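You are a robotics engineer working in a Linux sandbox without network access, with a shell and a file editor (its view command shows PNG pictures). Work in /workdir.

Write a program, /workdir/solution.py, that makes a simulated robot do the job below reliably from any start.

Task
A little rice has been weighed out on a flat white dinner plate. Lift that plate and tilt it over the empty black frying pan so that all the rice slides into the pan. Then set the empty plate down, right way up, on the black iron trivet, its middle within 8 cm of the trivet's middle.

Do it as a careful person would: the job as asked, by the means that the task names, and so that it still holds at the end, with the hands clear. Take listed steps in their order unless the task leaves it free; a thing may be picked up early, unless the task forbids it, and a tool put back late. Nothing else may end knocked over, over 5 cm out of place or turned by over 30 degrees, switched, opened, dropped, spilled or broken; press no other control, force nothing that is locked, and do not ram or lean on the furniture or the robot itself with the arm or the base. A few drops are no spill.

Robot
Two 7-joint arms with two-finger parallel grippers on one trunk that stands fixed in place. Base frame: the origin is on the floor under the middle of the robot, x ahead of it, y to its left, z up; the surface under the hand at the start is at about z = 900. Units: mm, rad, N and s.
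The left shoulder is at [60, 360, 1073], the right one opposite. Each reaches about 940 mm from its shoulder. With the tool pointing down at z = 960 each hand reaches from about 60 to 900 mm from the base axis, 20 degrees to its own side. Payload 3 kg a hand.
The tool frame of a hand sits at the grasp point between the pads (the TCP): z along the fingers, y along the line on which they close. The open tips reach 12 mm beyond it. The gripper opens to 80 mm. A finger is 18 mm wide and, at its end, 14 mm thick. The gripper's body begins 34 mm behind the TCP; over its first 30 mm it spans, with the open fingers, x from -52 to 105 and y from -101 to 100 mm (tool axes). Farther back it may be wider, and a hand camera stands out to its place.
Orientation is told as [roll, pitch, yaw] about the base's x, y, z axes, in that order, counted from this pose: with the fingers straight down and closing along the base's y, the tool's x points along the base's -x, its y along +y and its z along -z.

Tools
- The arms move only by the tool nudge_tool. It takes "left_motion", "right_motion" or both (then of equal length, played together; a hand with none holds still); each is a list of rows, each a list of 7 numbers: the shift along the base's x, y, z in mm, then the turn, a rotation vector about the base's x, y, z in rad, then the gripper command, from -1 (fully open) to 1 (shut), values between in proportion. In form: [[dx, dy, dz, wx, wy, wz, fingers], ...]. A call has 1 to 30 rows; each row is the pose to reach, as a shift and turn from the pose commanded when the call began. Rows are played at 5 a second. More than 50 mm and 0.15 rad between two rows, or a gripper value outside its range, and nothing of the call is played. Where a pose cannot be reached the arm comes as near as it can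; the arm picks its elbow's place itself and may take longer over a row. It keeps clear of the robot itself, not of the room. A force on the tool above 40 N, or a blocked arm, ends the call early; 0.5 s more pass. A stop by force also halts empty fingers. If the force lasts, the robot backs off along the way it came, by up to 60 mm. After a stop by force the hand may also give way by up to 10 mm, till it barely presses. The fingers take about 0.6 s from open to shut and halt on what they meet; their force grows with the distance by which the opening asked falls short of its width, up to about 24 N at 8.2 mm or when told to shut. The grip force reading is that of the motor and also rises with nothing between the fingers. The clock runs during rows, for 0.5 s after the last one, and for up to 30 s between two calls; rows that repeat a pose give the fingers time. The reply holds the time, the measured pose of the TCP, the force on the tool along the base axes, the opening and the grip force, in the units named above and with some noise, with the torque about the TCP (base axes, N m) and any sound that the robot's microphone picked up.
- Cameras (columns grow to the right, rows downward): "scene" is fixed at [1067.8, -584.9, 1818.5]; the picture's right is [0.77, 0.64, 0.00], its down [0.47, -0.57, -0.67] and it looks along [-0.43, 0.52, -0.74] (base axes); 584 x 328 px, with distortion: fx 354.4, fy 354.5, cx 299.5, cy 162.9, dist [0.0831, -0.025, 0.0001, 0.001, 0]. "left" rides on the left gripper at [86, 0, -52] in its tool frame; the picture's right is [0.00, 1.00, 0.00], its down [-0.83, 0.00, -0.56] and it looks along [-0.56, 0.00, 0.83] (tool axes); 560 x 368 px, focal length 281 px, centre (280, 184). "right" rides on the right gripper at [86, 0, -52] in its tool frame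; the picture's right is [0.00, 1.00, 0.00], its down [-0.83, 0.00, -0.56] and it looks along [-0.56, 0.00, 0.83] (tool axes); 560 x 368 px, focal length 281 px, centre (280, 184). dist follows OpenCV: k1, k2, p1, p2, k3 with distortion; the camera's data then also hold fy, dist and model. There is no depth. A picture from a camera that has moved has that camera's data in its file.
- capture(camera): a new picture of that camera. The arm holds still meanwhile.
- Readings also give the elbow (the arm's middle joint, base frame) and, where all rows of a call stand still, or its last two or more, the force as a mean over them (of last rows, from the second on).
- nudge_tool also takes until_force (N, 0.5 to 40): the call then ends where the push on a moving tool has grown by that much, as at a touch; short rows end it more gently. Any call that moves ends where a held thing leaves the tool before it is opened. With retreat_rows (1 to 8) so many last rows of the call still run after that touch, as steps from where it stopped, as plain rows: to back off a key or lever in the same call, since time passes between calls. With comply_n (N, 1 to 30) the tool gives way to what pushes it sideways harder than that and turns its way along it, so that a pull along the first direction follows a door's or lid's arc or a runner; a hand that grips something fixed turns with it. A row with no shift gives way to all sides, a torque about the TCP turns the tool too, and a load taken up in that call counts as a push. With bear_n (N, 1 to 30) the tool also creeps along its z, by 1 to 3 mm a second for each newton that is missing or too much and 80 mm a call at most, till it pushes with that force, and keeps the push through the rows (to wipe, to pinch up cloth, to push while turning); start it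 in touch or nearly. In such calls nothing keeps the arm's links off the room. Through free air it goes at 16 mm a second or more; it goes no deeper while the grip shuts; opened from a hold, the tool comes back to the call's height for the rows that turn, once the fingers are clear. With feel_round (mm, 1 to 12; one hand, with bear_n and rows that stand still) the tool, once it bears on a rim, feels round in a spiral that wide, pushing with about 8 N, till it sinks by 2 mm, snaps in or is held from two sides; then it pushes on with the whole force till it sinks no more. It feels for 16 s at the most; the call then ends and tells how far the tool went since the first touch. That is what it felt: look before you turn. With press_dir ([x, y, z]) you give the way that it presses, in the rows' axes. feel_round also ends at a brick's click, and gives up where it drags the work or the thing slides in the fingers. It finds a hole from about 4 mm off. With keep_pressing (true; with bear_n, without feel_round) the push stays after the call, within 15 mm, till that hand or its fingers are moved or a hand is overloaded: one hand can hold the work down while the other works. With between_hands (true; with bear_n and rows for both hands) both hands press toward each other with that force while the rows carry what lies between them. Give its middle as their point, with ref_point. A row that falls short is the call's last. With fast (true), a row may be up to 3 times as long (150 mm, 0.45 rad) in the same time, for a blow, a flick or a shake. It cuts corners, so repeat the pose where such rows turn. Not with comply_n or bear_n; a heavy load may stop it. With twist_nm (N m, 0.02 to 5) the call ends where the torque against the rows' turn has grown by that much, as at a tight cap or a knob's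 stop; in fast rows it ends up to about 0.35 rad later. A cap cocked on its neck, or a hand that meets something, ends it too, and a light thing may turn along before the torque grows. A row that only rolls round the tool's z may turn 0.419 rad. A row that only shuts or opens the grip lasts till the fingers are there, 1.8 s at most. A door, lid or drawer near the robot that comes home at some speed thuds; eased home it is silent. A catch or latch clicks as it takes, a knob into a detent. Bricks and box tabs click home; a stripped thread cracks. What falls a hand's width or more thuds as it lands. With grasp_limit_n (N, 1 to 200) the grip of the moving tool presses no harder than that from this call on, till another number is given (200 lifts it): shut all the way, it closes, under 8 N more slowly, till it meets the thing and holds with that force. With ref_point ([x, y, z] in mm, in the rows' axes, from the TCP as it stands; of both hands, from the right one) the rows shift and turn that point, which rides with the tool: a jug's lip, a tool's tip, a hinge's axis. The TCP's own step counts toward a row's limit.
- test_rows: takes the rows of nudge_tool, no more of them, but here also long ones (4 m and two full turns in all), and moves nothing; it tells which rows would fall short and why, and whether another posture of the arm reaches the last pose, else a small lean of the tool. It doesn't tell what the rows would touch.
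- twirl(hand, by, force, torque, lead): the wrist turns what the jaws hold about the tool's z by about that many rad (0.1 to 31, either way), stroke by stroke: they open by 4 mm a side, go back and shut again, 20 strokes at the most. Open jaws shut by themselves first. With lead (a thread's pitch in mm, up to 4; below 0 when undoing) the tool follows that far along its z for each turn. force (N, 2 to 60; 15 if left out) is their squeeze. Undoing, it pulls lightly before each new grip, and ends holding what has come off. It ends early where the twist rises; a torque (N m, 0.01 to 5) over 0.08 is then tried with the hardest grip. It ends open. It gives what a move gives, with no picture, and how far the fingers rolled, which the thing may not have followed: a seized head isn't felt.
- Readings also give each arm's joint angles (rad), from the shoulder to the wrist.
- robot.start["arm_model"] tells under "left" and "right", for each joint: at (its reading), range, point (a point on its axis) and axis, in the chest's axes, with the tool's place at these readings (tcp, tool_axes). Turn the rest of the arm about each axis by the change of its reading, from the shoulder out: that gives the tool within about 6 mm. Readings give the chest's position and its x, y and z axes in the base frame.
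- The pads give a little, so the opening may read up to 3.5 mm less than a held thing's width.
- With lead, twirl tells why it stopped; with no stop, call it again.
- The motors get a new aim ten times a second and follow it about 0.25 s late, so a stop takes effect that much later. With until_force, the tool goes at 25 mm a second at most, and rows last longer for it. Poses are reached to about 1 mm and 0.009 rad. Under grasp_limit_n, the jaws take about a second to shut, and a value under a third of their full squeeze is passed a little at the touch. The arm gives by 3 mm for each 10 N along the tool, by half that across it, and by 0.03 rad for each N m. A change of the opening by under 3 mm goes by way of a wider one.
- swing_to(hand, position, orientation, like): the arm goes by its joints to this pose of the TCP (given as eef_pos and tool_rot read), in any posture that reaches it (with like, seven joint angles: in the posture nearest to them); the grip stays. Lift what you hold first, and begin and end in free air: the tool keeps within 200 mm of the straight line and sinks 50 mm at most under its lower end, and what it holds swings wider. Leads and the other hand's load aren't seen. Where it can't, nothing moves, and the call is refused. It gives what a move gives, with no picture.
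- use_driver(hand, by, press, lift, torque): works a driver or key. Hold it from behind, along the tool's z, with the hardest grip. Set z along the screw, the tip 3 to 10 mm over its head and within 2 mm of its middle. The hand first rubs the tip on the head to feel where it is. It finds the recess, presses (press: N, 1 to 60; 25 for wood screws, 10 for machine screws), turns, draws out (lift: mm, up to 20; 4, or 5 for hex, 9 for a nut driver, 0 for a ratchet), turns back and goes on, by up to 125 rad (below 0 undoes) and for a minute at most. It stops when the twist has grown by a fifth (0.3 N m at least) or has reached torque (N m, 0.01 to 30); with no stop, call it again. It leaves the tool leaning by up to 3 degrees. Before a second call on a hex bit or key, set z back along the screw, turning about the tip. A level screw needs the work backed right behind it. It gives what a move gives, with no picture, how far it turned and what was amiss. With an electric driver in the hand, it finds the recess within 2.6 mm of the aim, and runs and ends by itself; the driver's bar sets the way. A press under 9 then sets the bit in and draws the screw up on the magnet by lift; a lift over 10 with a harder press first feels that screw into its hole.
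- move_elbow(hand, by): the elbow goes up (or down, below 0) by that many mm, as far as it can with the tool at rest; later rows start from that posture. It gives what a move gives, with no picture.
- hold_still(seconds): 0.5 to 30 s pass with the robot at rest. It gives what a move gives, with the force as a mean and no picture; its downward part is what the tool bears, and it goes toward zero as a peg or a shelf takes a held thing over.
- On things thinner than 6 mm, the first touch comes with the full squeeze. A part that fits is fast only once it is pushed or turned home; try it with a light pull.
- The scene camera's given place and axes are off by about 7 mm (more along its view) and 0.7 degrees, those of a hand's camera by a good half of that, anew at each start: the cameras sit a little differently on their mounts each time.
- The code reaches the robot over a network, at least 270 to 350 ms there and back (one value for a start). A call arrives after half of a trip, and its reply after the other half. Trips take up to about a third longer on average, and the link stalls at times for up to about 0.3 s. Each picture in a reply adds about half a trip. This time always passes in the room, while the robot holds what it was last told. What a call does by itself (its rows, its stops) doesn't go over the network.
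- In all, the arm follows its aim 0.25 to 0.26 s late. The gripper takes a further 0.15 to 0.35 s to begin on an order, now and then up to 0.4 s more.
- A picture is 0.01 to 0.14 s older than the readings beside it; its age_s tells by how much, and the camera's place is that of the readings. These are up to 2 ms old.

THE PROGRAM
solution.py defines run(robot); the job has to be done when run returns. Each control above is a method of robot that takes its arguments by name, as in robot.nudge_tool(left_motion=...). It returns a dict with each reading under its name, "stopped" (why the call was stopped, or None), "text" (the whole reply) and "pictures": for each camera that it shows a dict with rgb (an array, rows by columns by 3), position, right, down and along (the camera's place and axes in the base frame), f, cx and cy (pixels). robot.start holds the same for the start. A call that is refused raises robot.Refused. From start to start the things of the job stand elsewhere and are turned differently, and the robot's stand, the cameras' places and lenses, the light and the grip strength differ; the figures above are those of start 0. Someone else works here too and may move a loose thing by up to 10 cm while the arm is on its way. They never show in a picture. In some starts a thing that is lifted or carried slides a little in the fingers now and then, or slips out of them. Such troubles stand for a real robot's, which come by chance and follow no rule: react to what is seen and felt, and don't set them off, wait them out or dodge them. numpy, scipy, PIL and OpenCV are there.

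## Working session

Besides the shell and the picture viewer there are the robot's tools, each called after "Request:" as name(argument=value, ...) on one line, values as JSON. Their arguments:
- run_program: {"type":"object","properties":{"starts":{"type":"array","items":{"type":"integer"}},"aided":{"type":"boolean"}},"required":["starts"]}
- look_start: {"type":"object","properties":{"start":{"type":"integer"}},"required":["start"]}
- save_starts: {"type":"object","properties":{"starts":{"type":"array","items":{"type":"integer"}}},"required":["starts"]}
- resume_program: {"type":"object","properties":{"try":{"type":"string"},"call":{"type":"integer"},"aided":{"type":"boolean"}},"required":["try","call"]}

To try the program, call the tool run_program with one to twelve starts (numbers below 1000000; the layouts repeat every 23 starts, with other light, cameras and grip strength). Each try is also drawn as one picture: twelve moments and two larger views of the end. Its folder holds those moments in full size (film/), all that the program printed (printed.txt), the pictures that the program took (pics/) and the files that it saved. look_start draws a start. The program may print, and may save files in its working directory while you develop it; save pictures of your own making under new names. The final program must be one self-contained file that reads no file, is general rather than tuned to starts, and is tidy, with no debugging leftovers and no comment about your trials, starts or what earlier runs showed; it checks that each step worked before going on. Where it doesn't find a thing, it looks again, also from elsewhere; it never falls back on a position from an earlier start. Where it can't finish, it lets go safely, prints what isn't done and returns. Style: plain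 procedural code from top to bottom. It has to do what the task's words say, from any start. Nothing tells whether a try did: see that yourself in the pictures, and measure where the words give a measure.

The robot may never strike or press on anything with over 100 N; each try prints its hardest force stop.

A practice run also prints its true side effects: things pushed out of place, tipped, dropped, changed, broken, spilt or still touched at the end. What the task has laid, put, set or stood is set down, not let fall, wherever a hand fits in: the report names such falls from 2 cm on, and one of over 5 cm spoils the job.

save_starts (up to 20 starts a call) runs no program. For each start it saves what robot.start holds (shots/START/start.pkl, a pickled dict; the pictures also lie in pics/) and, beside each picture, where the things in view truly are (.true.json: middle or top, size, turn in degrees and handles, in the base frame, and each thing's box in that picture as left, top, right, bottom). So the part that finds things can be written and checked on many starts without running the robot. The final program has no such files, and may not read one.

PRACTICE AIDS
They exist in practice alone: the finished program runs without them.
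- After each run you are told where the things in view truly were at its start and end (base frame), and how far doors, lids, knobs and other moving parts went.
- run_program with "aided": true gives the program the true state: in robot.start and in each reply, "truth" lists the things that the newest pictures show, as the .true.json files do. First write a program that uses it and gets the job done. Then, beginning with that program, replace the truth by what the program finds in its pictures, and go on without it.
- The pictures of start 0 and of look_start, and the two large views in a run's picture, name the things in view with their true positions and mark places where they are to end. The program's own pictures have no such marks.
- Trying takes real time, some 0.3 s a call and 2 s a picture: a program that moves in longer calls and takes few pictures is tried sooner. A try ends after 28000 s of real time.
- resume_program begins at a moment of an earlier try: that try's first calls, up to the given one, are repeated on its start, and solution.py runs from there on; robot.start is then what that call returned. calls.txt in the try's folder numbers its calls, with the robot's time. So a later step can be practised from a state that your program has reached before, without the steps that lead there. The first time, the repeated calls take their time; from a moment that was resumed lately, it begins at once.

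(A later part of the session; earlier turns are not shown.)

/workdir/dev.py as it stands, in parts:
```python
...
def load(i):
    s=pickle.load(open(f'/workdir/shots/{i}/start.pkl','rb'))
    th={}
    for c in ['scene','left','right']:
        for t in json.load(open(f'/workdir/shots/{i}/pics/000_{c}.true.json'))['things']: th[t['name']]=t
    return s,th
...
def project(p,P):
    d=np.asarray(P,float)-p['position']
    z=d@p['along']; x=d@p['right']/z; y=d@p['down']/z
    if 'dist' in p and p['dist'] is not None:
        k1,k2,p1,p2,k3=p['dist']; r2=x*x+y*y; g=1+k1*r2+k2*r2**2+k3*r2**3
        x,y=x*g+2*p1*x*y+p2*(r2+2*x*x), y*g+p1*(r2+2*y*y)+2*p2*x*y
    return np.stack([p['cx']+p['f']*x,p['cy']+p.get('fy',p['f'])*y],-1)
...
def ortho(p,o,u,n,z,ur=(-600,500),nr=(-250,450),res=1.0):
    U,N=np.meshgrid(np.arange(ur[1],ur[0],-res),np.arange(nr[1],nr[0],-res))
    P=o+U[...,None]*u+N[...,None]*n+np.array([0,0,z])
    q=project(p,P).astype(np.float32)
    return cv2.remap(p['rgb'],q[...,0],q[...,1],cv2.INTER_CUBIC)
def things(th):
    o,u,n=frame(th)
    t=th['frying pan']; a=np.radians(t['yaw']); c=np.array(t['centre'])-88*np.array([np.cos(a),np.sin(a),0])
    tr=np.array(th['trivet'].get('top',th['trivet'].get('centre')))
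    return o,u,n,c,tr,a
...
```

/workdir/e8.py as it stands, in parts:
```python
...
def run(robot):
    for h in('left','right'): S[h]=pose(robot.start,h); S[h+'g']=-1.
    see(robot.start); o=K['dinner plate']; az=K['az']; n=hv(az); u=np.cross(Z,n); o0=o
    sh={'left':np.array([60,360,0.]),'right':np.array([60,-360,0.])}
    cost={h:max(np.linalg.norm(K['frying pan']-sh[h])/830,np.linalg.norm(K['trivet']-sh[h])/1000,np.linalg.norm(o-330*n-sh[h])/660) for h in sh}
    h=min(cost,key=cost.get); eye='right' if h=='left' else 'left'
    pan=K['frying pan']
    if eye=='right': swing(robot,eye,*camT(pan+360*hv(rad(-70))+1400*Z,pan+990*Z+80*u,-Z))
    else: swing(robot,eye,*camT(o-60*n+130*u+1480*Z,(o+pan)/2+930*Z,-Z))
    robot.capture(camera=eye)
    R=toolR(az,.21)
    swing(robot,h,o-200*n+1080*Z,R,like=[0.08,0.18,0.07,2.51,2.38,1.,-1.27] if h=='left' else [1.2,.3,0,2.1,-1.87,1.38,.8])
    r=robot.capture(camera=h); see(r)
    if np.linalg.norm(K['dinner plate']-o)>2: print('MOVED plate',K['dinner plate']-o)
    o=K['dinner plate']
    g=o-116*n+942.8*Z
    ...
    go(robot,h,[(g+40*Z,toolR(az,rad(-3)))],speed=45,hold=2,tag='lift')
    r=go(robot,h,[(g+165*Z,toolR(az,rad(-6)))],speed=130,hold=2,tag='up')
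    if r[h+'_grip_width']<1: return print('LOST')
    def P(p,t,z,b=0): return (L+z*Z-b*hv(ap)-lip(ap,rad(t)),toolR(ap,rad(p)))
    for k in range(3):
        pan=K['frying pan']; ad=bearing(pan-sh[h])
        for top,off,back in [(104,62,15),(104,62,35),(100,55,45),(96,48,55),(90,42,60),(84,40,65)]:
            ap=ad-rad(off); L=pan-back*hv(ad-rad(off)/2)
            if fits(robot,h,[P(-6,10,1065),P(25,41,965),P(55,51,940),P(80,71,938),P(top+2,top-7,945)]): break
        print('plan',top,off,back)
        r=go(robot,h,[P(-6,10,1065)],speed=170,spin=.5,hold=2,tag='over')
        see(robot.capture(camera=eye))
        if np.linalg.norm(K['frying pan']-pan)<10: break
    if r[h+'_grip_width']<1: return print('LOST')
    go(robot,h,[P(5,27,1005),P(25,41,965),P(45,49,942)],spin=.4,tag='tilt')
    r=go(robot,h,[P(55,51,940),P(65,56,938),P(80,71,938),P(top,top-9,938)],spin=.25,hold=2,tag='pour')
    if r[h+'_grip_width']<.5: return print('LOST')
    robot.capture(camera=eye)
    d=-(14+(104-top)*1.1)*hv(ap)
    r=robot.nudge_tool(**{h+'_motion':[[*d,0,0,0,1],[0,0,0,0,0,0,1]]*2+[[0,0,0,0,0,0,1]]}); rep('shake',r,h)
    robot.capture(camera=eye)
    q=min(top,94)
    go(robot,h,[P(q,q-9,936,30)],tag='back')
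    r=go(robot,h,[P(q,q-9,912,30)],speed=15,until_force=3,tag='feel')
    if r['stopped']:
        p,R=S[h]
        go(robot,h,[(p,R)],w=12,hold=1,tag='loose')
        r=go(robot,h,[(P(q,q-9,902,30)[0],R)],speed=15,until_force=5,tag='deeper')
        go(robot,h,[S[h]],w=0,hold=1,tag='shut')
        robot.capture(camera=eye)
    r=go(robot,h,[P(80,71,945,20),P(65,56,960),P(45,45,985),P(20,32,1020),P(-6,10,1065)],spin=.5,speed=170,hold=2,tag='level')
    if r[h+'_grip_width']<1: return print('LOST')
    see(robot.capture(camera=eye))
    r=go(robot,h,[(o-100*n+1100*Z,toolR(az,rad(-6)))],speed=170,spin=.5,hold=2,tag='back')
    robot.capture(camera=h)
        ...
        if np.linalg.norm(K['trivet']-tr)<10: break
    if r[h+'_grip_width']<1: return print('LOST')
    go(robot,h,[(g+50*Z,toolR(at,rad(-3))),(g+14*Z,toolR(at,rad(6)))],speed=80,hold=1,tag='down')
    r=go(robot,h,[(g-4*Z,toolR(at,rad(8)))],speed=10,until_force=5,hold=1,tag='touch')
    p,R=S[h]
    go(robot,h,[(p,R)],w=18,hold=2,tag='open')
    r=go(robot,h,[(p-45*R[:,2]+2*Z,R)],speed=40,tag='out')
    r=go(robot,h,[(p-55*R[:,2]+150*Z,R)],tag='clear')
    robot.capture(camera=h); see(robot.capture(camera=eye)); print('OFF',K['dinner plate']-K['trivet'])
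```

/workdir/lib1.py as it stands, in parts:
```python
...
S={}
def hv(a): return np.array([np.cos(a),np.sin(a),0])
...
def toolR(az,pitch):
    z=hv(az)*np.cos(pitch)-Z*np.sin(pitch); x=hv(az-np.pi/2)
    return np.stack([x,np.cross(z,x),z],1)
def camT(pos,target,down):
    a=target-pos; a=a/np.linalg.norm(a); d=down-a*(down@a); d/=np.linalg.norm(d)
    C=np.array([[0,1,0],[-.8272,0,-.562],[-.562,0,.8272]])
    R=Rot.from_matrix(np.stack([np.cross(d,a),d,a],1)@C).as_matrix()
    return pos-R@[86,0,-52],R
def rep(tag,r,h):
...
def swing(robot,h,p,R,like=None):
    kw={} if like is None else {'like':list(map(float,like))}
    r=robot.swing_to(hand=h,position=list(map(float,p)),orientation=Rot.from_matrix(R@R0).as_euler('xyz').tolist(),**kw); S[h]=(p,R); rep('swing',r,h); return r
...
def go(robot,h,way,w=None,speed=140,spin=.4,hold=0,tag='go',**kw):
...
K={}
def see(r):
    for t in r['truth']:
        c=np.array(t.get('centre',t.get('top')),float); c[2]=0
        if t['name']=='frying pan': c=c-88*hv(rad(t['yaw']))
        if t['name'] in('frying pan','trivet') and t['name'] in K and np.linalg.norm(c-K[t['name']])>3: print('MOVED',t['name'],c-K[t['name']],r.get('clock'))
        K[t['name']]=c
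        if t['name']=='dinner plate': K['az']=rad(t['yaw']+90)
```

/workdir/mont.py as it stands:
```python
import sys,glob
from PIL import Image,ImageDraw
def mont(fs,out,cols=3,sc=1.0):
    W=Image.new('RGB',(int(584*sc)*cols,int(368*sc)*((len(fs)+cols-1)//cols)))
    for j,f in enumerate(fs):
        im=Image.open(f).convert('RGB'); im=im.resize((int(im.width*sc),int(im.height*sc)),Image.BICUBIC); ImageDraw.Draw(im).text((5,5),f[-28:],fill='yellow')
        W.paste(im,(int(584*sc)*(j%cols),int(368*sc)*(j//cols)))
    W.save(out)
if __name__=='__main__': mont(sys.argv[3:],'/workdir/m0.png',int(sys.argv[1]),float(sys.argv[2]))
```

View /workdir/m0.png

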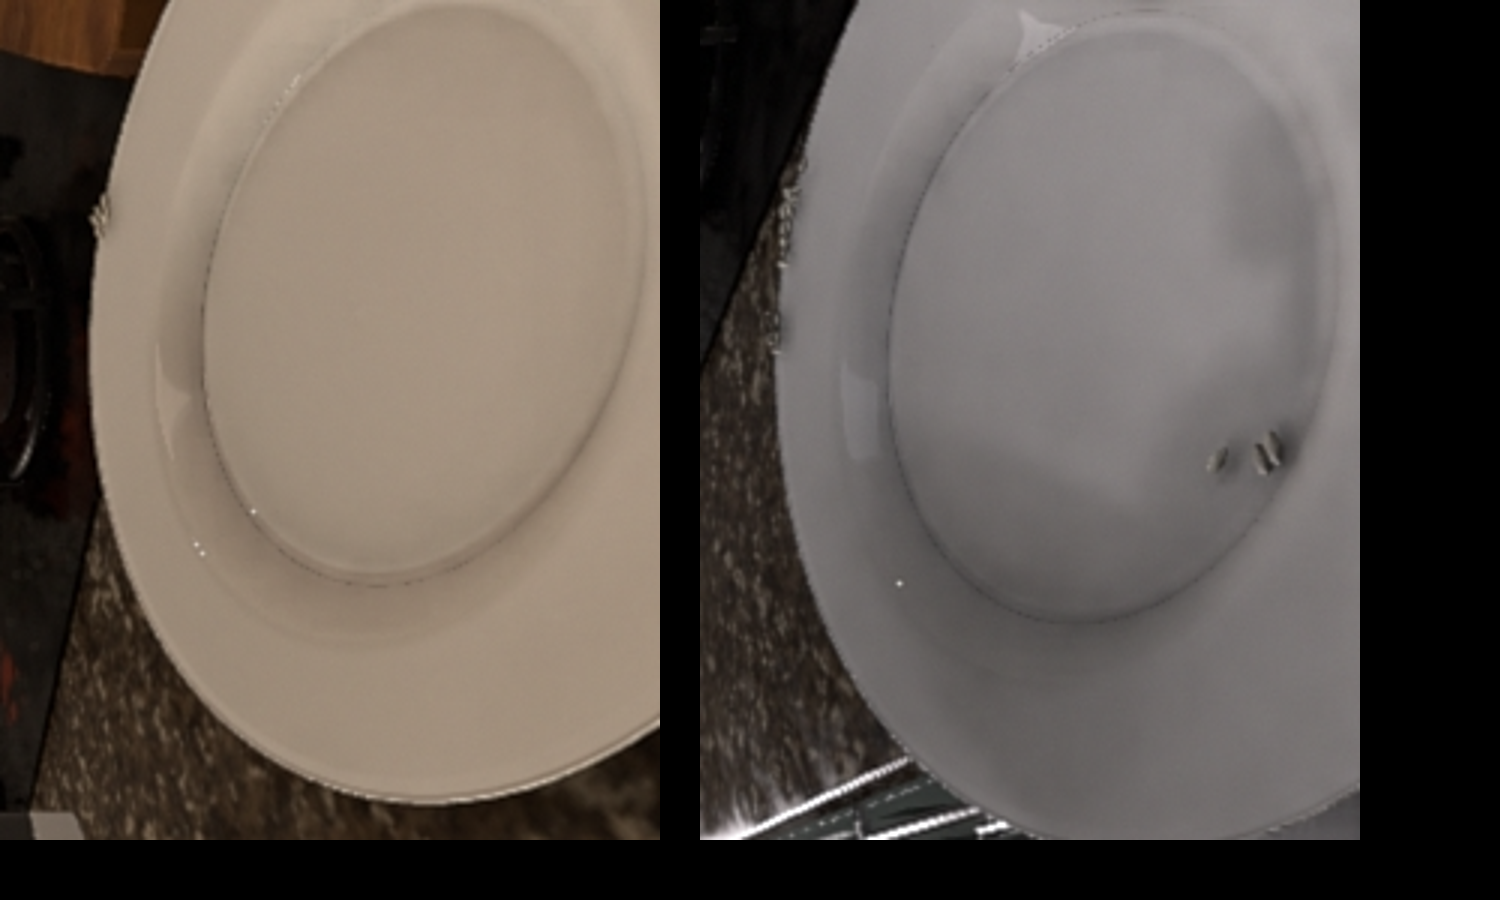

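```bash
cd /workdir && python - <<'E'
s=open('lib1.py').read()
s=s.replace("S={}\n","S={}\nimport builtins\nLOG=open('log.txt','w')\ndef print(*a):\n    builtins.print(*a,file=LOG,flush=True)\n    if str(a[0]).isupper() or a[0] in('plan','yaw'): builtins.print(*a)\n",1)
open('lib1.py','w').write(s)
s=open('e8.py').read()
s=s.replace("swing(robot,eye,*camT(pan+360*hv(rad(-70))+1400*Z,pan+990*Z+80*u,-Z))","swing(robot,eye,*camT(pan+380*hv(rad(-100))+1370*Z,pan+1030*Z,Z),like=[-.6,.2,0,1.3,0,1.4,.5])")
s=s.replace("P(top+2,top-7,945)]","P(top+1,top-8,945,-20),P(top+1,top-8,945,20)]")
s=s.replace("""    d=-(14+(104-top)*1.1)*hv(ap)
    r=robot.nudge_tool(**{h+'_motion':[[*d,0,0,0,1],[0,0,0,0,0,0,1]]*2+[[0,0,0,0,0,0,1]]}); rep('shake',r,h)""","""    d=20*hv(ap)
    r=robot.nudge_tool(**{h+'_motion':[[*d,0,0,0,1],[*-d,0,0,0,1]]*3+[[0,0,0,0,0,0,1]]*2}); rep('shake',r,h)""")
s=s.replace("robot.capture(camera=h); see(robot.capture(camera=eye)); print('OFF'","""see(robot.capture(camera=eye)); c=K['dinner plate']
    go(robot,h,[(c-20*hv(at)+60*hv(at+np.pi/2)+1120*Z,toolR(at,rad(50)))],speed=200,spin=.6)
    robot.capture(camera=h); print('OFF'""")
s=s.replace("    if r['stopped']:\n        p,R=S[h]\n","    if r['stopped']:\n        p,R=S[h]; print('RESEAT')\n")
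open('e8.py','w').write(s)
E
cat lib1.py e8.py > solution.py
```

```text
(no output)
```

Request:
run_program(starts=[7,1,6,8,9,10,11,12], aided=true)

```text
start 7: the program ran to its end; ended at 64 s after 35 calls; force stops 0; side effects: spilled 3 ml or g; something was spilt; picture: runs/013_start7/film.png
truly, at the start (base frame, mm): dinner plate middle [699.0, 79.0, 930.0], turned -135.0 degrees; frying pan middle [390.0, -280.0, 943.0], turned 143.0 degrees; trivet top [896.0, 312.0, 918.0], turned 116.0 degrees; kitchen scale tare button middle [586.0, 114.0, 919.0], slid to -0.0 (shut 0.0, open 2.0); chilli middle [820.0, -141.0, 939.0], turned 25.0 degrees; kitchen scale middle [686.0, 92.0, 909.0], turned -135.0 degrees
truly, at the end (base frame, mm): dinner plate middle [469.0, -300.0, 938.0], turned 170.0 degrees; frying pan middle [390.0, -280.0, 943.0], turned 143.0 degrees; trivet top [896.0, 312.0, 918.0], turned 116.0 degrees; kitchen scale tare button middle [586.0, 114.0, 919.0], slid to -0.0 (shut 0.0, open 2.0); kitchen scale middle [686.0, 92.0, 909.0], turned -135.0 degrees; chilli middle [820.0, -141.0, 939.0], turned 25.0 degrees
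truly, parts that move: kitchen scale tare button slides from 0 (shut) to 2 (open) mm: -0 at the start, -0 to -0 on the way, -0 at the end; left crockery cupboard door turns from 0 (shut) to 108 (open) degrees: 0 at the start, 0 to 0 on the way, 0 at the end
plan 90 42 60
RESEAT
LOST

start 1: the program ran to its end; ended at 89 s after 47 calls; force stops 0; side effects: none; picture: runs/013_start1/film.png
truly, at the start (base frame, mm): dinner plate middle [699.0, 79.0, 930.0], turned -135.0 degrees; frying pan middle [565.0, -257.0, 943.0], turned -40.0 degrees; trivet top [907.0, 312.0, 918.0], turned 118.0 degrees; kitchen scale middle [686.0, 92.0, 909.0], turned -135.0 degrees
truly, at the end (base frame, mm): dinner plate middle [914.0, 302.0, 930.0], turned -135.0 degrees; frying pan middle [565.0, -257.0, 943.0], turned -40.0 degrees; trivet top [907.0, 312.0, 918.0], turned 118.0 degrees; trivet middle [907.0, 312.0, 909.0], turned 118.0 degrees; medium pan support middle [1245.0, 170.0, 927.0], turned -135.0 degrees; kitchen scale middle [686.0, 92.0, 909.0], turned -135.0 degrees; saute pan middle [1295.0, 123.0, 1013.0], turned -135.0 degrees; wooden spoon middle [1339.0, 180.0, 1009.0], turned 9.0 degrees
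truly, parts that move: kitchen scale tare button slides from 0 (shut) to 2 (open) mm: -0 at the start, -0 to -0 on the way, -0 at the end; left crockery cupboard door turns from 0 (shut) to 108 (open) degrees: 0 at the start, 0 to 0 on the way, 0 at the end
plan 104 62 35
RESEAT
yaw 0
OFF [  7. -10.   0.]

start 6: the program ran to its end; ended at 86 s after 42 calls; force stops 0; side effects: none; picture: runs/013_start6/film.png
truly, at the start (base frame, mm): dinner plate middle [663.0, 115.0, 930.0], turned -135.0 degrees; frying pan middle [543.0, -246.0, 943.0], turned -45.0 degrees; trivet top [940.0, 354.0, 918.0], turned -157.0 degrees
truly, at the end (base frame, mm): dinner plate middle [928.0, 365.0, 930.0], turned -135.0 degrees; frying pan middle [543.0, -246.0, 943.0], turned -45.0 degrees; trivet top [940.0, 354.0, 918.0], turned -157.0 degrees; trivet middle [940.0, 354.0, 909.0], turned -157.0 degrees; medium pan support middle [1209.0, 205.0, 927.0], turned -135.0 degrees; saute pan middle [1260.0, 159.0, 1013.0], turned -135.0 degrees; wooden spoon middle [1304.0, 215.0, 1009.0], turned 9.0 degrees
truly, parts that move: kitchen scale tare button slides from 0 (shut) to 2 (open) mm: -0 at the start, -0 to -0 on the way, -0 at the end; left crockery cupboard door turns from 0 (shut) to 108 (open) degrees: 0 at the start, 0 to 0 on the way, 0 at the end
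plan 104 62 15
yaw 0
OFF [-12.  11.   0.]

start 8: the program ran to its end; ended at 87 s after 42 calls; force stops 0; side effects: none; picture: runs/013_start8/film.png
truly, at the start (base frame, mm): dinner plate middle [699.0, 150.0, 930.0], turned -135.0 degrees; frying pan middle [529.0, -230.0, 943.0], turned -32.0 degrees; trivet top [937.0, 421.0, 918.0], turned 91.0 degrees; kitchen scale middle [686.0, 163.0, 909.0], turned -135.0 degrees
truly, at the end (base frame, mm): dinner plate middle [940.0, 422.0, 930.0], turned -135.0 degrees; frying pan middle [529.0, -230.0, 943.0], turned -32.0 degrees; trivet top [937.0, 421.0, 918.0], turned 91.0 degrees; trivet middle [937.0, 421.0, 909.0], turned 91.0 degrees
truly, parts that move: kitchen scale tare button slides from 0 (shut) to 2 (open) mm: -0 at the start, -0 to -0 on the way, -0 at the end; left crockery cupboard door turns from 0 (shut) to 108 (open) degrees: 0 at the start, 0 to 0 on the way, 0 at the end
plan 104 62 15
yaw 0
OFF [3. 1. 0.]

start 9: the program ran to its end; ended at 90 s after 42 calls; force stops 0; side effects: none; picture: runs/013_start9/film.png
truly, at the start (base frame, mm): dinner plate middle [663.0, 115.0, 930.0], turned -135.0 degrees; frying pan middle [543.0, -246.0, 943.0], turned -45.0 degrees; trivet top [905.0, 362.0, 918.0], turned -15.0 degrees
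truly, at the end (base frame, mm): dinner plate middle [903.0, 364.0, 930.0], turned -135.0 degrees; frying pan middle [543.0, -246.0, 943.0], turned -45.0 degrees; trivet top [905.0, 362.0, 918.0], turned -15.0 degrees; trivet middle [905.0, 362.0, 909.0], turned -15.0 degrees; medium pan support middle [1209.0, 205.0, 927.0], turned -135.0 degrees; saute pan middle [1260.0, 159.0, 1013.0], turned -135.0 degrees; wooden spoon middle [1304.0, 215.0, 1009.0], turned 9.0 degrees
truly, parts that move: kitchen scale tare button slides from 0 (shut) to 2 (open) mm: -0 at the start, -0 to -0 on the way, -0 at the end; left crockery cupboard door turns from 0 (shut) to 108 (open) degrees: 0 at the start, 0 to 0 on the way, 0 at the end
plan 104 62 15
yaw 0
OFF [-2.  2.  0.]

start 10: the program ran to its end; ended at 86 s after 44 calls; force stops 0; side effects: none; picture: runs/013_start10/film.png
truly, at the start (base frame, mm): dinner plate middle [734.0, 115.0, 930.0], turned -135.0 degrees; frying pan middle [614.0, -246.0, 943.0], turned -45.0 degrees; trivet top [919.0, 325.0, 918.0], turned -131.0 degrees
truly, at the end (base frame, mm): dinner plate middle [920.0, 324.0, 930.0], turned -135.0 degrees; frying pan middle [614.0, -246.0, 943.0], turned -45.0 degrees; trivet top [919.0, 325.0, 918.0], turned -131.0 degrees; trivet middle [919.0, 325.0, 909.0], turned -131.0 degrees; kitchen scale middle [721.0, 127.0, 909.0], turned -135.0 degrees; medium pan support middle [1280.0, 205.0, 927.0], turned -135.0 degrees; saute pan middle [1330.0, 159.0, 1013.0], turned -135.0 degrees
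truly, parts that move: kitchen scale tare button slides from 0 (shut) to 2 (open) mm: -0 at the start, -0 to -0 on the way, -0 at the end; left crockery cupboard door turns from 0 (shut) to 108 (open) degrees: 0 at the start, 0 to 0 on the way, 0 at the end
plan 100 55 45
yaw 0
OFF [ 1. -1.  0.]

start 11: the program ran to its end; ended at 86 s after 42 calls; force stops 0; side effects: none; picture: runs/013_start11/film.png
truly, at the start (base frame, mm): dinner plate middle [663.0, 115.0, 930.0], turned -135.0 degrees; frying pan middle [439.0, -207.0, 943.0], turned -66.0 degrees; trivet top [882.0, 317.0, 918.0], turned 2.0 degrees; chilli middle [785.0, -106.0, 939.0], turned 25.0 degrees; kitchen scale middle [651.0, 127.0, 909.0], turned -135.0 degrees
truly, at the end (base frame, mm): dinner plate middle [879.0, 320.0, 930.0], turned -136.0 degrees; frying pan middle [439.0, -207.0, 943.0], turned -66.0 degrees; trivet top [882.0, 317.0, 918.0], turned 2.0 degrees; trivet middle [882.0, 317.0, 909.0], turned 2.0 degrees; medium pan support middle [1209.0, 205.0, 927.0], turned -135.0 degrees; saute pan middle [1260.0, 159.0, 1013.0], turned -135.0 degrees; kitchen scale middle [651.0, 127.0, 909.0], turned -135.0 degrees; wooden spoon middle [1304.0, 215.0, 1009.0], turned 9.0 degrees
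truly, parts that move: kitchen scale tare button slides from 0 (shut) to 2 (open) mm: -0 at the start, -0 to -0 on the way, -0 at the end; left crockery cupboard door turns from 0 (shut) to 108 (open) degrees: 0 at the start, 0 to 0 on the way, 0 at the end
plan 104 62 15
yaw 0
OFF [-3.  3.  0.]

start 12: the program ran to its end; ended at 89 s after 46 calls; force stops 0; side effects: none; picture: runs/013_start12/film.png
truly, at the start (base frame, mm): dinner plate middle [663.0, 44.0, 930.0], turned -135.0 degrees; frying pan middle [394.0, -274.0, 943.0], turned -130.0 degrees; trivet top [878.0, 294.0, 918.0], turned 126.0 degrees; chilli middle [785.0, -177.0, 939.0], turned 25.0 degrees; kitchen scale middle [651.0, 57.0, 909.0], turned -135.0 degrees
truly, at the end (base frame, mm): dinner plate middle [885.0, 287.0, 930.0], turned -135.0 degrees; frying pan middle [394.0, -274.0, 943.0], turned -130.0 degrees; trivet top [878.0, 294.0, 918.0], turned 126.0 degrees; trivet middle [878.0, 294.0, 909.0], turned 126.0 degrees; medium pan support middle [1209.0, 135.0, 927.0], turned -135.0 degrees; saute pan middle [1260.0, 88.0, 1013.0], turned -135.0 degrees; kitchen scale middle [651.0, 57.0, 909.0], turned -135.0 degrees; wooden spoon middle [1304.0, 145.0, 1009.0], turned 9.0 degrees
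truly, parts that move: kitchen scale tare button slides from 0 (shut) to 2 (open) mm: -0 at the start, -0 to -0 on the way, -0 at the end; left crockery cupboard door turns from 0 (shut) to 108 (open) degrees: 0 at the start, 0 to 0 on the way, 0 at the end
plan 104 62 15
RESEAT
yaw 0
OFF [ 7. -7.  0.]
```

```bash
cd /workdir && for s in 7 1 12; do echo == $s; grep -v "^   " runs/013_start$s/log.txt | sed -n '11,$p' | cut -c1-112 | sed 's/  */ /g' | grep -v "^out\|^clear\|^go\|^OFF"; done; for s in 6 8 9 10 11; do echo == $s $(grep "^up" runs/013_start$s/log.txt | cut -c46-52) $(grep -E "^(lift|up|over|tilt|pour|shake|level|back|trivet|down)" runs/013_start$s/log.txt | sed 's/.*dist *\([0-9.]*\).*/\1/' | tr '\n' ' '); done; python mont.py 4 0.6 $(for s in 1 6 8 9 10 11 12; do ls runs/013_start$s/pics/*left.png | tail -1; done)
```

```text
== 7
lift t 28.5 z 972 pit -3 Fz -5.8 T -0.69 w 9.1 f 23.9 | tilt 5 dist 107.5 droop 20 side -1 [ 0.1 0.2 
up t 31.1 z 1099 pit -6 Fz -5.5 T -0.66 w 9.6 f 23.6 | tilt 3 dist 107.7 droop 20 side -0 [ 0.1 -0.1 
plan 90 42 60
over t 36.5 z 1099 pit -6 Fz -4.3 T -0.67 w 10.4 f 24.1 | tilt 7 dist 108.7 droop 24 side -1 [ 0.2 0.2 
tilt t 40.8 z 1116 pit 45 Fz -7.0 T -0.46 w 7.1 f 24.3 | tilt 48 dist 109.8 droop 15 side -0 [ 0.5 0.1 
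pour t 45.6 z 1171 pit 90 Fz -6.5 T -0.07 w 3.4 f 24.7 | tilt 81 dist 110.1 droop 3 side -1 [ 0.8 0.6 
shake t 48.5 z 1171 pit 90 Fz -6.1 T -0.04 w 3.2 f 24.2 | tilt 81 dist 112.0 droop 3 side 0 [ 0.8 0.6 
back t 50.6 z 1169 pit 90 Fz -5.7 T -0.02 w 3.2 f 23.9 | tilt 81 dist 111.6 droop 3 side 1 [ 0.8 0.5 
feel t 52.7 z 1156 pit 90 Fz -5.1 T 0.03 w 2.9 f 24.6 | tilt 78 dist 112.2 droop 1 side 0 [ 0.8 0.5 
RESEAT
loose t 54.3 z 1156 pit 90 Fz -0.1 T -0.01 w 12.1 f 0.0 | tilt 4 dist 239.0 droop -15 side -24 [ 0.8 0.5 
deeper t 56.7 z 1136 pit 90 Fz 0.8 T -0.02 w 12.1 f 0.1 | tilt 4 dist 220.4 droop -17 side -25 [ 0.8 0.5 
shut t 58.3 z 1136 pit 90 Fz 0.4 T 0.00 w 0.0 f 18.5 | tilt 4 dist 220.5 droop -17 side -25 [ 0.8 0.5 
level t 63.8 z 1101 pit -6 Fz 0.2 T 0.02 w 0.0 f 18.3 | tilt 4 dist 304.0 droop 46 side -22 [ 0.3 0.2 
LOST
== 1
lift t 27.7 z 972 pit -3 Fz -5.9 T -0.71 w 9.8 f 22.5 | tilt 8 dist 109.2 droop 22 side 0 [ 0.1 0.2 
up t 30.4 z 1098 pit -6 Fz -7.1 T -0.67 w 10.2 f 23.3 | tilt 7 dist 109.1 droop 24 side 0 [ 0.1 -0.1 
plan 104 62 35
over t 35.4 z 1100 pit -6 Fz -6.1 T -0.66 w 10.7 f 22.5 | tilt 8 dist 109.2 droop 25 side 0 [ 0.1 0.5 
tilt t 39.5 z 1117 pit 45 Fz -5.4 T -0.46 w 7.3 f 22.7 | tilt 49 dist 110.1 droop 15 side 1 [ 0.4 0.2 
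pour t 45.3 z 1174 pit 104 Fz -7.0 T 0.06 w 2.4 f 23.1 | tilt 91 dist 117.5 droop -0 side 0 [ 0.9 0.6 
shake t 48.2 z 1174 pit 104 Fz -6.2 T 0.28 w 2.9 f 22.5 | tilt 88 dist 123.1 droop -2 side 1 [ 0.9 0.6 
back t 50.6 z 1171 pit 94 Fz -6.6 T -0.01 w 1.6 f 23.1 | tilt 83 dist 123.7 droop 2 side 1 [ 0.7 0.3 
feel t 52.6 z 1160 pit 94 Fz -6.1 T 0.03 w 1.6 f 23.4 | tilt 83 dist 123.8 droop 2 side 0 [ 0.7 0.3 
RESEAT
loose t 54.4 z 1160 pit 94 Fz 0.4 T -0.01 w 12.0 f 1.2 | tilt 82 dist 125.1 droop 3 side 1 [ 0.7 0.3 
deeper t 56.4 z 1150 pit 94 Fz -0.1 T 0.00 w 11.9 f 0.5 | tilt 82 dist 114.9 droop 3 side 1 [ 0.7 0.3 
shut t 58.0 z 1150 pit 94 Fz -0.2 T 0.01 w 2.8 f 23.1 | tilt 83 dist 115.5 droop 2 side 2 [ 0.7 0.3 
level t 63.7 z 1100 pit -6 Fz -6.5 T -0.72 w 9.9 f 23.2 | tilt 8 dist 116.8 droop 25 side 2 [ 0.1 0.5 
back t 68.5 z 1099 pit -6 Fz -6.0 T -0.71 w 10.7 f 22.4 | tilt 10 dist 116.2 droop 27 side 3 [ 0. -0.1 
yaw 0
trivet t 72.8 z 1083 pit -6 Fz -5.8 T -0.68 w 10.9 f 23.0 | tilt 10 dist 115.8 droop 27 side 3 [-0.1 0.6 
down t 77.0 z 948 pit 6 Fz -4.7 T -0.41 w 4.0 f 22.8 | tilt 3 dist 117.8 droop 9 side 2 [-0.1 0.8 
touch t 79.3 z 939 pit 7 Fz -2.2 T -0.41 w 2.7 f 23.2 | tilt 0 dist 118.2 droop 5 side 2 [-0.1 0.8 
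open t 80.9 z 939 pit 7 Fz -0.9 T 0.01 w 17.7 f 0.1 | tilt 0 dist 118.2 droop 5 side 2 [-0.1 0.8 
== 12
lift t 26.9 z 973 pit -3 Fz -6.2 T -0.64 w 11.4 f 21.4 | tilt 11 dist 108.9 droop 25 side -1 [ 0.2 0.2 
up t 29.5 z 1098 pit -6 Fz -6.1 T -0.71 w 12.1 f 21.1 | tilt 10 dist 108.9 droop 27 side -0 [ 0.2 -0.2 
plan 104 62 15
over t 34.0 z 1101 pit -6 Fz -5.5 T -0.64 w 12.4 f 21.0 | tilt 11 dist 108.8 droop 28 side -1 [ 0.2 0.4 
tilt t 38.0 z 1116 pit 45 Fz -5.4 T -0.41 w 6.3 f 20.9 | tilt 46 dist 109.1 droop 12 side 0 [ 0.5 0.2 
pour t 43.8 z 1174 pit 104 Fz -6.3 T 0.08 w 3.2 f 21.2 | tilt 91 dist 109.8 droop -1 side -0 [ 1. 0.6 
shake t 46.9 z 1174 pit 104 Fz -6.4 T 0.06 w 2.7 f 21.6 | tilt 91 dist 114.4 droop -0 side -1 [ 1. 0.6 
back t 49.1 z 1172 pit 94 Fz -5.5 T 0.01 w 2.7 f 21.3 | tilt 84 dist 114.1 droop 2 side -0 [ 0.8 0.3 
feel t 51.9 z 1150 pit 94 Fz -6.3 T 0.03 w 2.7 f 20.7 | tilt 84 dist 114.3 droop 2 side -0 [ 0.8 0.3 
RESEAT
loose t 53.5 z 1151 pit 94 Fz 0.5 T -0.01 w 11.7 f 0.7 | tilt 83 dist 115.6 droop 3 side -1 [ 0.8 0.3 
deeper t 54.9 z 1148 pit 94 Fz -0.1 T -0.03 w 11.7 f 0.1 | tilt 83 dist 113.5 droop 3 side -1 [ 0.8 0.3 
shut t 56.5 z 1149 pit 94 Fz 1.3 T -0.00 w 2.9 f 21.4 | tilt 84 dist 113.0 droop 2 side -1 [ 0.8 0.3 
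level t 62.1 z 1099 pit -6 Fz -6.1 T -0.69 w 11.3 f 22.1 | tilt 11 dist 114.9 droop 28 side -1 [ 0.2 0.4 
back t 66.9 z 1099 pit -6 Fz -6.9 T -0.62 w 12.3 f 20.9 | tilt 13 dist 115.0 droop 30 side 0 [ 0.2 -0.2 
yaw 0
trivet t 72.0 z 1084 pit -6 Fz -6.7 T -0.66 w 12.4 f 20.9 | tilt 13 dist 115.2 droop 30 side -0 [-0. 0.5 
down t 76.1 z 950 pit 6 Fz -4.1 T -0.36 w 4.4 f 20.8 | tilt 3 dist 116.0 droop 10 side 0 [-0. 0.7 
touch t 78.3 z 939 pit 7 Fz -3.1 T -0.36 w 3.0 f 20.5 | tilt 0 dist 117.0 droop 6 side 1 [-0. 0.7 
open t 80.1 z 939 pit 7 Fz 0.0 T 0.01 w 18.0 f 0.0 | tilt 0 dist 116.7 droop 6 side -0 [-0. 0.7 
== 6 w 6.6 103.5 102.8 102.3 102.3 105.6 107.7 108.3 115.8 116.2 116.3 116.2
== 8 w 7.6 100.7 100.6 101.0 101.9 102.0 101.9 101.9 101.4 102.0 107.2 107.6
== 9 w 7.0 101.4 102.1 102.0 102.2 102.0 102.6 102.6 103.6 104.2 103.7 103.7
== 10 w 9.9 101.1 102.0 102.5 102.9 103.5 106.4 106.4 107.5 107.0 107.2 107.4
== 11 w 10.7 106.7 107.4 107.8 108.1 108.8 110.3 110.7 111.8 111.8 112.5 113.5
```

View /workdir/m0.png

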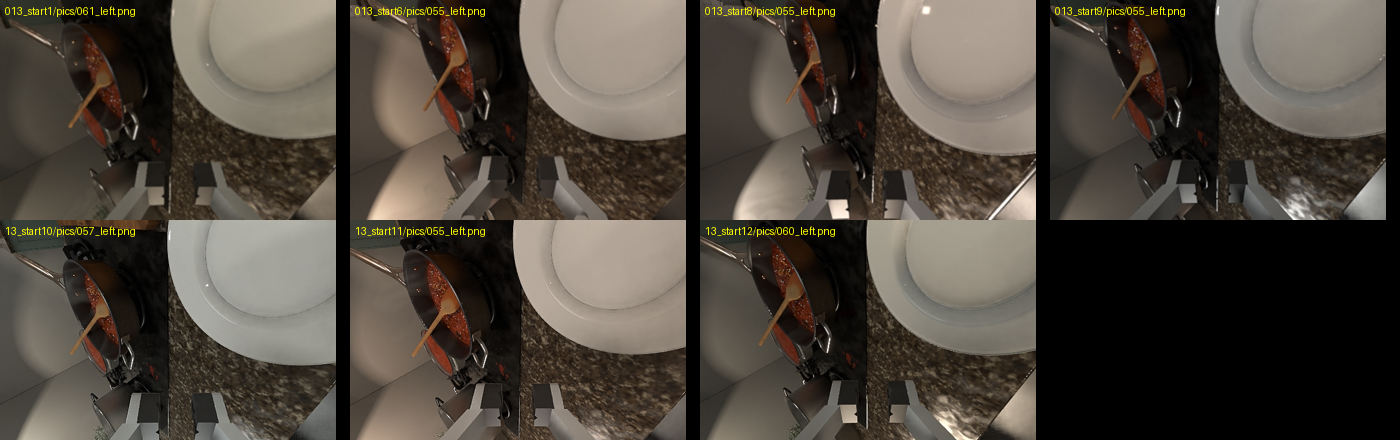

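```bash
cd /workdir && grep -A1 -E "^(feel|deeper)" runs/013_start1/log.txt runs/013_start12/log.txt runs/013_start7/log.txt | cut -c1-200; python mont.py 3 0.8 $(ls runs/013_start7/pics/*right.png | tail -4) $(ls runs/013_start1/pics/*right.png | tail -5 | head -2)
```

```text
runs/013_start1/log.txt:feel    t 52.6 z 1160 pit  94 Fz -6.1 T  0.03 w  1.6 f 23.4 | tilt  83 dist 123.8 droop   2 side   0 [ 0.7  0.3  0.1  1.4 -0.1  1.5  0.4]
runs/013_start1/log.txt-       ["stopped in row 6 (left hand): the force on the tool changed by as much as was asked; the commanded pose now lies on the row's line, as far along as the tool got"]
--
runs/013_start1/log.txt:deeper  t 56.4 z 1150 pit  94 Fz -0.1 T  0.00 w 11.9 f  0.5 | tilt  82 dist 114.9 droop   3 side   1 [ 0.7  0.3  0.1  1.4 -0.1  1.4  0.4]
runs/013_start1/log.txt-       ["stopped in row 5 (left hand): the force on the tool changed by as much as was asked; the commanded pose now lies on the row's line, as far along as the tool got"]
--
runs/013_start12/log.txt:feel    t 51.9 z 1150 pit  94 Fz -6.3 T  0.03 w  2.7 f 20.7 | tilt  84 dist 114.3 droop   2 side  -0 [ 0.8  0.3  0.1  1.4 -0.1  1.4  0.4]
runs/013_start12/log.txt-       ["stopped in row 8 (left hand): the force on the tool changed by as much as was asked; the commanded pose now lies on the row's line, as far along as the tool got"]
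--
runs/013_start12/log.txt:deeper  t 54.9 z 1148 pit  94 Fz -0.1 T -0.03 w 11.7 f  0.1 | tilt  83 dist 113.5 droop   3 side  -1 [ 0.8  0.3  0.1  1.4 -0.1  1.4  0.4]
runs/013_start12/log.txt-       ["stopped in row 3 (left hand): the force on the tool changed by as much as was asked; the commanded pose now lies on the row's line, as far along as the tool got"]
--
runs/013_start7/log.txt:feel    t 52.7 z 1156 pit  90 Fz -5.1 T  0.03 w  2.9 f 24.6 | tilt  78 dist 112.2 droop   1 side   0 [ 0.8  0.5  0.2  1.2 -0.1  1.5  0.8]
runs/013_start7/log.txt-       ["stopped in row 6 (left hand): the force on the tool changed by as much as was asked; the commanded pose now lies on the row's line, as far along as the tool got"]
--
runs/013_start7/log.txt:deeper  t 56.7 z 1136 pit  90 Fz  0.8 T -0.02 w 12.1 f  0.1 | tilt   4 dist 220.4 droop -17 side -25 [ 0.8  0.5  0.2  1.3 -0.1  1.4  0.8]
runs/013_start7/log.txt-shut    t 58.3 z 1136 pit  90 Fz  0.4 T  0.00 w  0.0 f 18.5 | tilt   4 dist 220.5 droop -17 side -25 [ 0.8  0.5  0.2  1.3 -0.1  1.4  0.8]
```

View /workdir/m0.png

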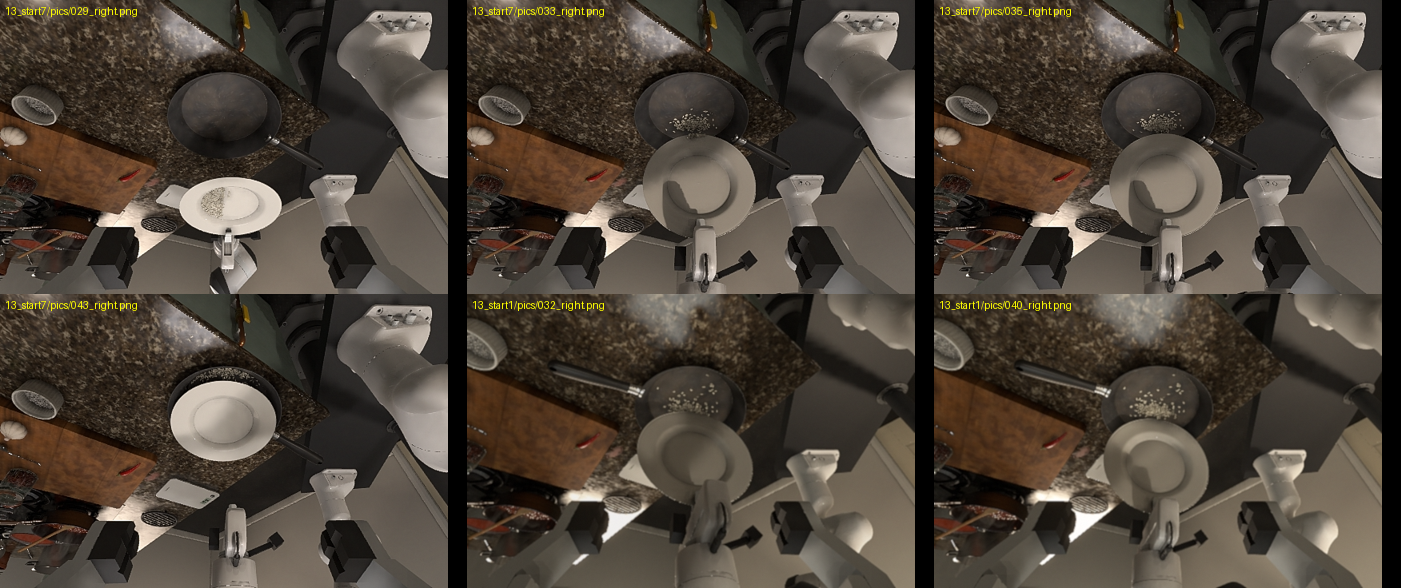

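```bash
cd /workdir && cat > v1.py <<'E'
from dev import *
rowsP=[];rowsT=[]
for cam,ids in (('scene',range(0,12)),('scene',range(12,24)),('right',range(0,12)),('right',range(12,24))):
    rowsP.append(np.hstack([ortho(load(i)[0]['pictures'][cam],things(load(i)[1])[3]*[1,1,0],np.array([0,1,0]),np.array([1,0,0]),950,(-195,195),(-195,195),3) for i in ids]))
for cam,ids in (('scene',range(0,12)),('scene',range(12,24)),('left',range(0,12)),('left',range(12,24))):
    rowsT.append(np.hstack([ortho(load(i)[0]['pictures'][cam],things(load(i)[1])[4]*[1,1,0],np.array([0,1,0]),np.array([1,0,0]),918,(-130,130),(-130,130),2) for i in ids]))
im=np.vstack(rowsP+rowsT); im=(255*(im/255)**.7).astype(np.uint8)
Image.fromarray(im).save('m0.png')
E
python v1.py
```

```text
(no output)
```

View /workdir/m0.png

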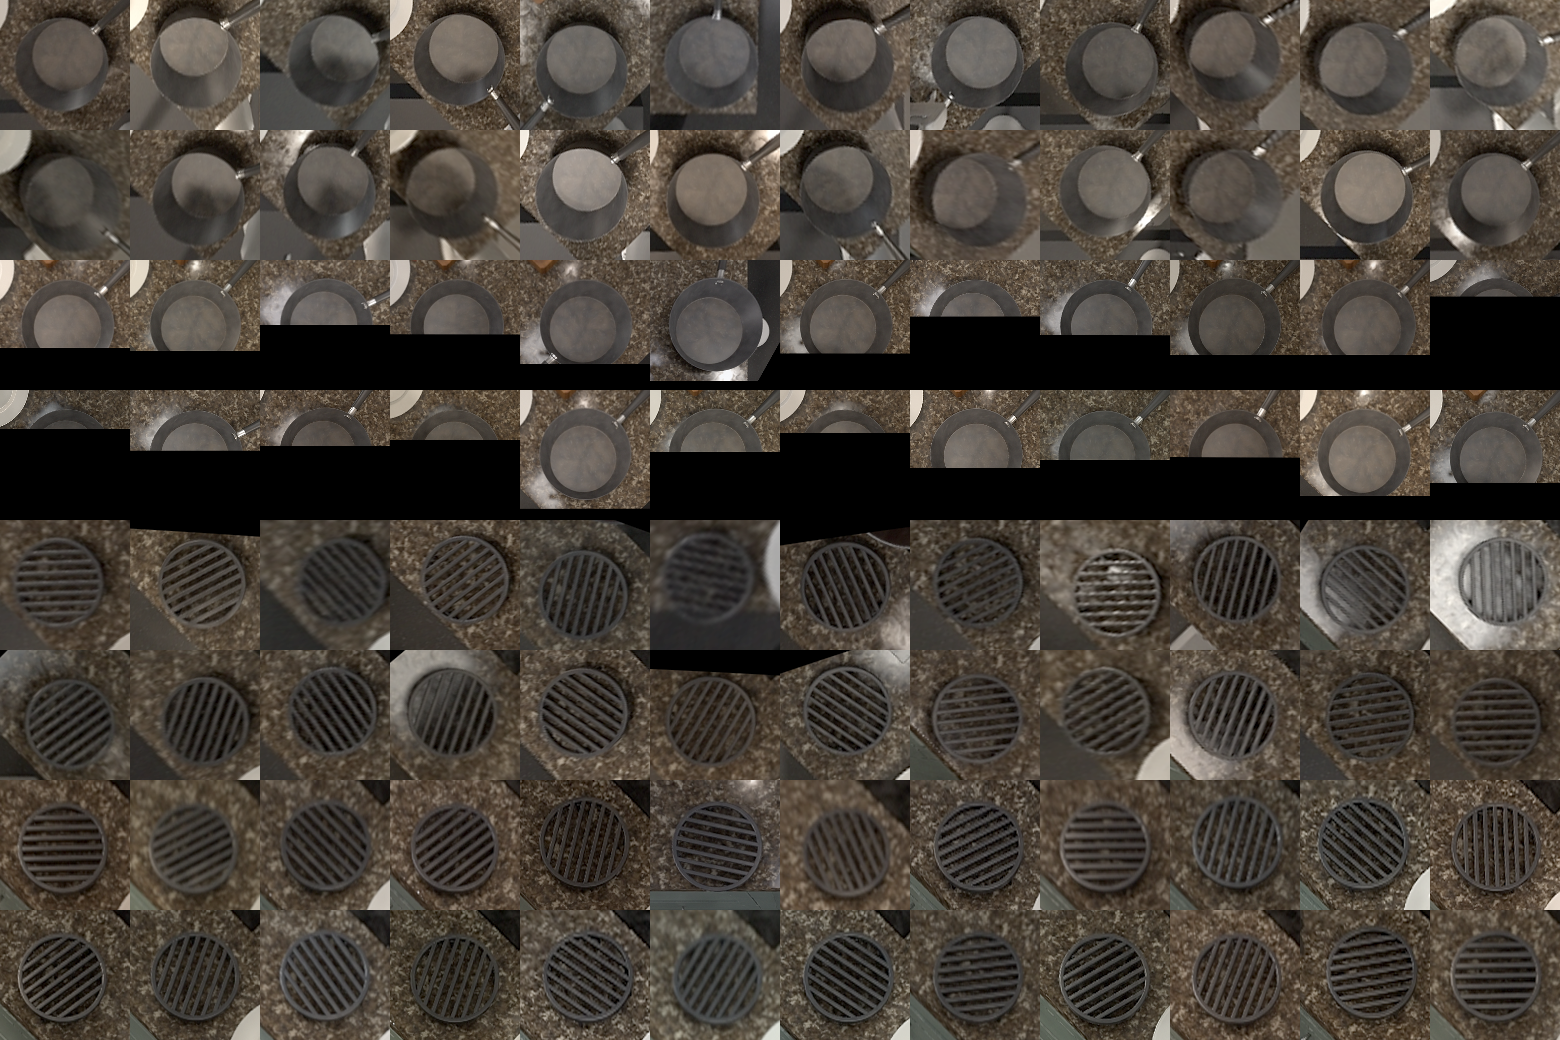

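```bash
cd /workdir && cat > v2.py <<'E'
from dev import *
np.set_printoptions(precision=2,suppress=True,linewidth=200)
def lg(im): return np.log(im.astype(np.float32).mean(2)+8)
acc=None; ims=[]
for i in range(40):
    s,th=load(i); a=np.radians(th['trivet']['yaw']); e=np.array([np.cos(a),np.sin(a),0]); f=np.array([-e[1],e[0],0])
    im=lg(ortho(s['pictures']['left'],things(th)[4]*[1,1,0],f,e,918,(-130,130),(-130,130),1))
    im-=cv2.GaussianBlur(im,(0,0),15); ims.append(im)
ref=ims[4]
for it in range(2):
    acc=0; sh=[]
    for im in ims:
        r=cv2.matchTemplate(im,ref[9:-9,9:-9],cv2.TM_CCOEFF_NORMED); y,x=np.unravel_index(r.argmax(),r.shape); sh.append((x-9,y-9))
    m=np.round(np.mean(sh,0)).astype(int)
    for im,(x,y) in zip(ims,sh): acc=acc+np.roll(im,(m[1]-y,m[0]-x),(0,1))
    ref=(acc/40).astype(np.float32)
print(np.std(sh,0))
print('rows',ref[::2,110:150].mean(1)); print('cols',ref[110:150,::2].mean(0))
Image.fromarray(np.clip(128+ref*250,0,255).astype(np.uint8)).resize((520,520)).save('m0.png')
# radial profiles of the pan in near-vertical right views
for z in (905,950):
    P=[]
    for i in (0,1,4,5,6,9,10,16,21,22):
        s,th=load(i); c=things(th)[3]*[1,1,0]
        r=np.arange(80,160,2.); a=np.radians(np.arange(-80,80,3))
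        X=c+r[:,None,None]*np.stack([np.cos(a),np.sin(a),0*a],-1)+[0,0,z]
        q=project(s['pictures']['right'],X).astype(np.float32)
        P.append(np.median(cv2.remap(lg(s['pictures']['right']['rgb']),q[...,0],q[...,1],1),1))
    d=np.diff(np.mean(P,0)); print(z,[(int(x),round(float(y),2)) for x,y in zip(r+1,d) if abs(y)>.025])
E
python v2.py
```

```text
[3.51 4.85]
rows [-0.01 -0.05 -0.04 -0.01 -0.01  0.03  0.07  0.07  0.07  0.07  0.05  0.01 -0.02 -0.02 -0.03 -0.05 -0.06 -0.09 -0.09 -0.06  0.06  0.25  0.31  0.29  0.22  0.05 -0.15 -0.22 -0.2  -0.14 -0.1  -0.1  -0.09
 -0.08 -0.06 -0.05 -0.03 -0.03 -0.02 -0.   -0.   -0.01 -0.04 -0.04 -0.04 -0.04 -0.03 -0.03 -0.02 -0.01 -0.02 -0.02 -0.03 -0.04 -0.04 -0.03 -0.02 -0.01 -0.   -0.01 -0.02 -0.02 -0.02 -0.01 -0.   -0.02
 -0.02 -0.03 -0.03 -0.03 -0.02 -0.03 -0.03 -0.02 -0.02 -0.03 -0.03 -0.02 -0.03 -0.03 -0.02 -0.01 -0.02 -0.02 -0.02 -0.01 -0.01 -0.01 -0.01 -0.01  0.01  0.01 -0.01 -0.04 -0.06 -0.07 -0.08 -0.09 -0.11
 -0.12 -0.13 -0.13 -0.16 -0.19 -0.18 -0.01  0.22  0.26  0.25  0.19 -0.02 -0.17 -0.13 -0.09 -0.08 -0.06 -0.04 -0.02 -0.    0.02  0.03  0.04  0.07  0.06  0.05  0.05  0.06  0.06  0.02  0.01]
cols [-0.02 -0.01  0.02  0.05  0.06  0.04  0.03  0.02  0.02  0.01  0.01  0.02  0.03  0.02 -0.01 -0.05 -0.07 -0.09 -0.12 -0.1   0.05  0.27  0.32  0.32  0.24 -0.08 -0.35 -0.36 -0.31 -0.31 -0.36 -0.36 -0.01
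  0.42  0.51  0.48  0.28 -0.2  -0.38 -0.38 -0.41 -0.39 -0.07  0.42  0.56  0.55  0.41 -0.06 -0.38 -0.44 -0.47 -0.48 -0.21  0.35  0.53  0.51  0.43  0.02 -0.33 -0.38 -0.42 -0.49 -0.31  0.25  0.5   0.5
  0.46  0.11 -0.27 -0.34 -0.4  -0.48 -0.36  0.15  0.48  0.51  0.48  0.2  -0.18 -0.31 -0.36 -0.42 -0.36  0.06  0.43  0.49  0.46  0.24 -0.12 -0.24 -0.29 -0.39 -0.42 -0.09  0.31  0.41  0.4   0.24 -0.11
 -0.29 -0.28 -0.32 -0.41 -0.46 -0.33 -0.02  0.23  0.23  0.18  0.12  0.04  0.02  0.03  0.03  0.02  0.01  0.02  0.02  0.02  0.03  0.01  0.    0.03  0.04  0.04  0.02  0.02  0.01  0.   -0.01]
905 [(109, -0.06), (111, -0.09), (113, -0.09), (115, -0.09), (117, -0.03)]
950 [(87, -0.04), (89, -0.08), (91, -0.08), (93, -0.08), (95, -0.04), (97, -0.03), (133, 0.03), (135, 0.03), (139, 0.03), (145, -0.05)]
```

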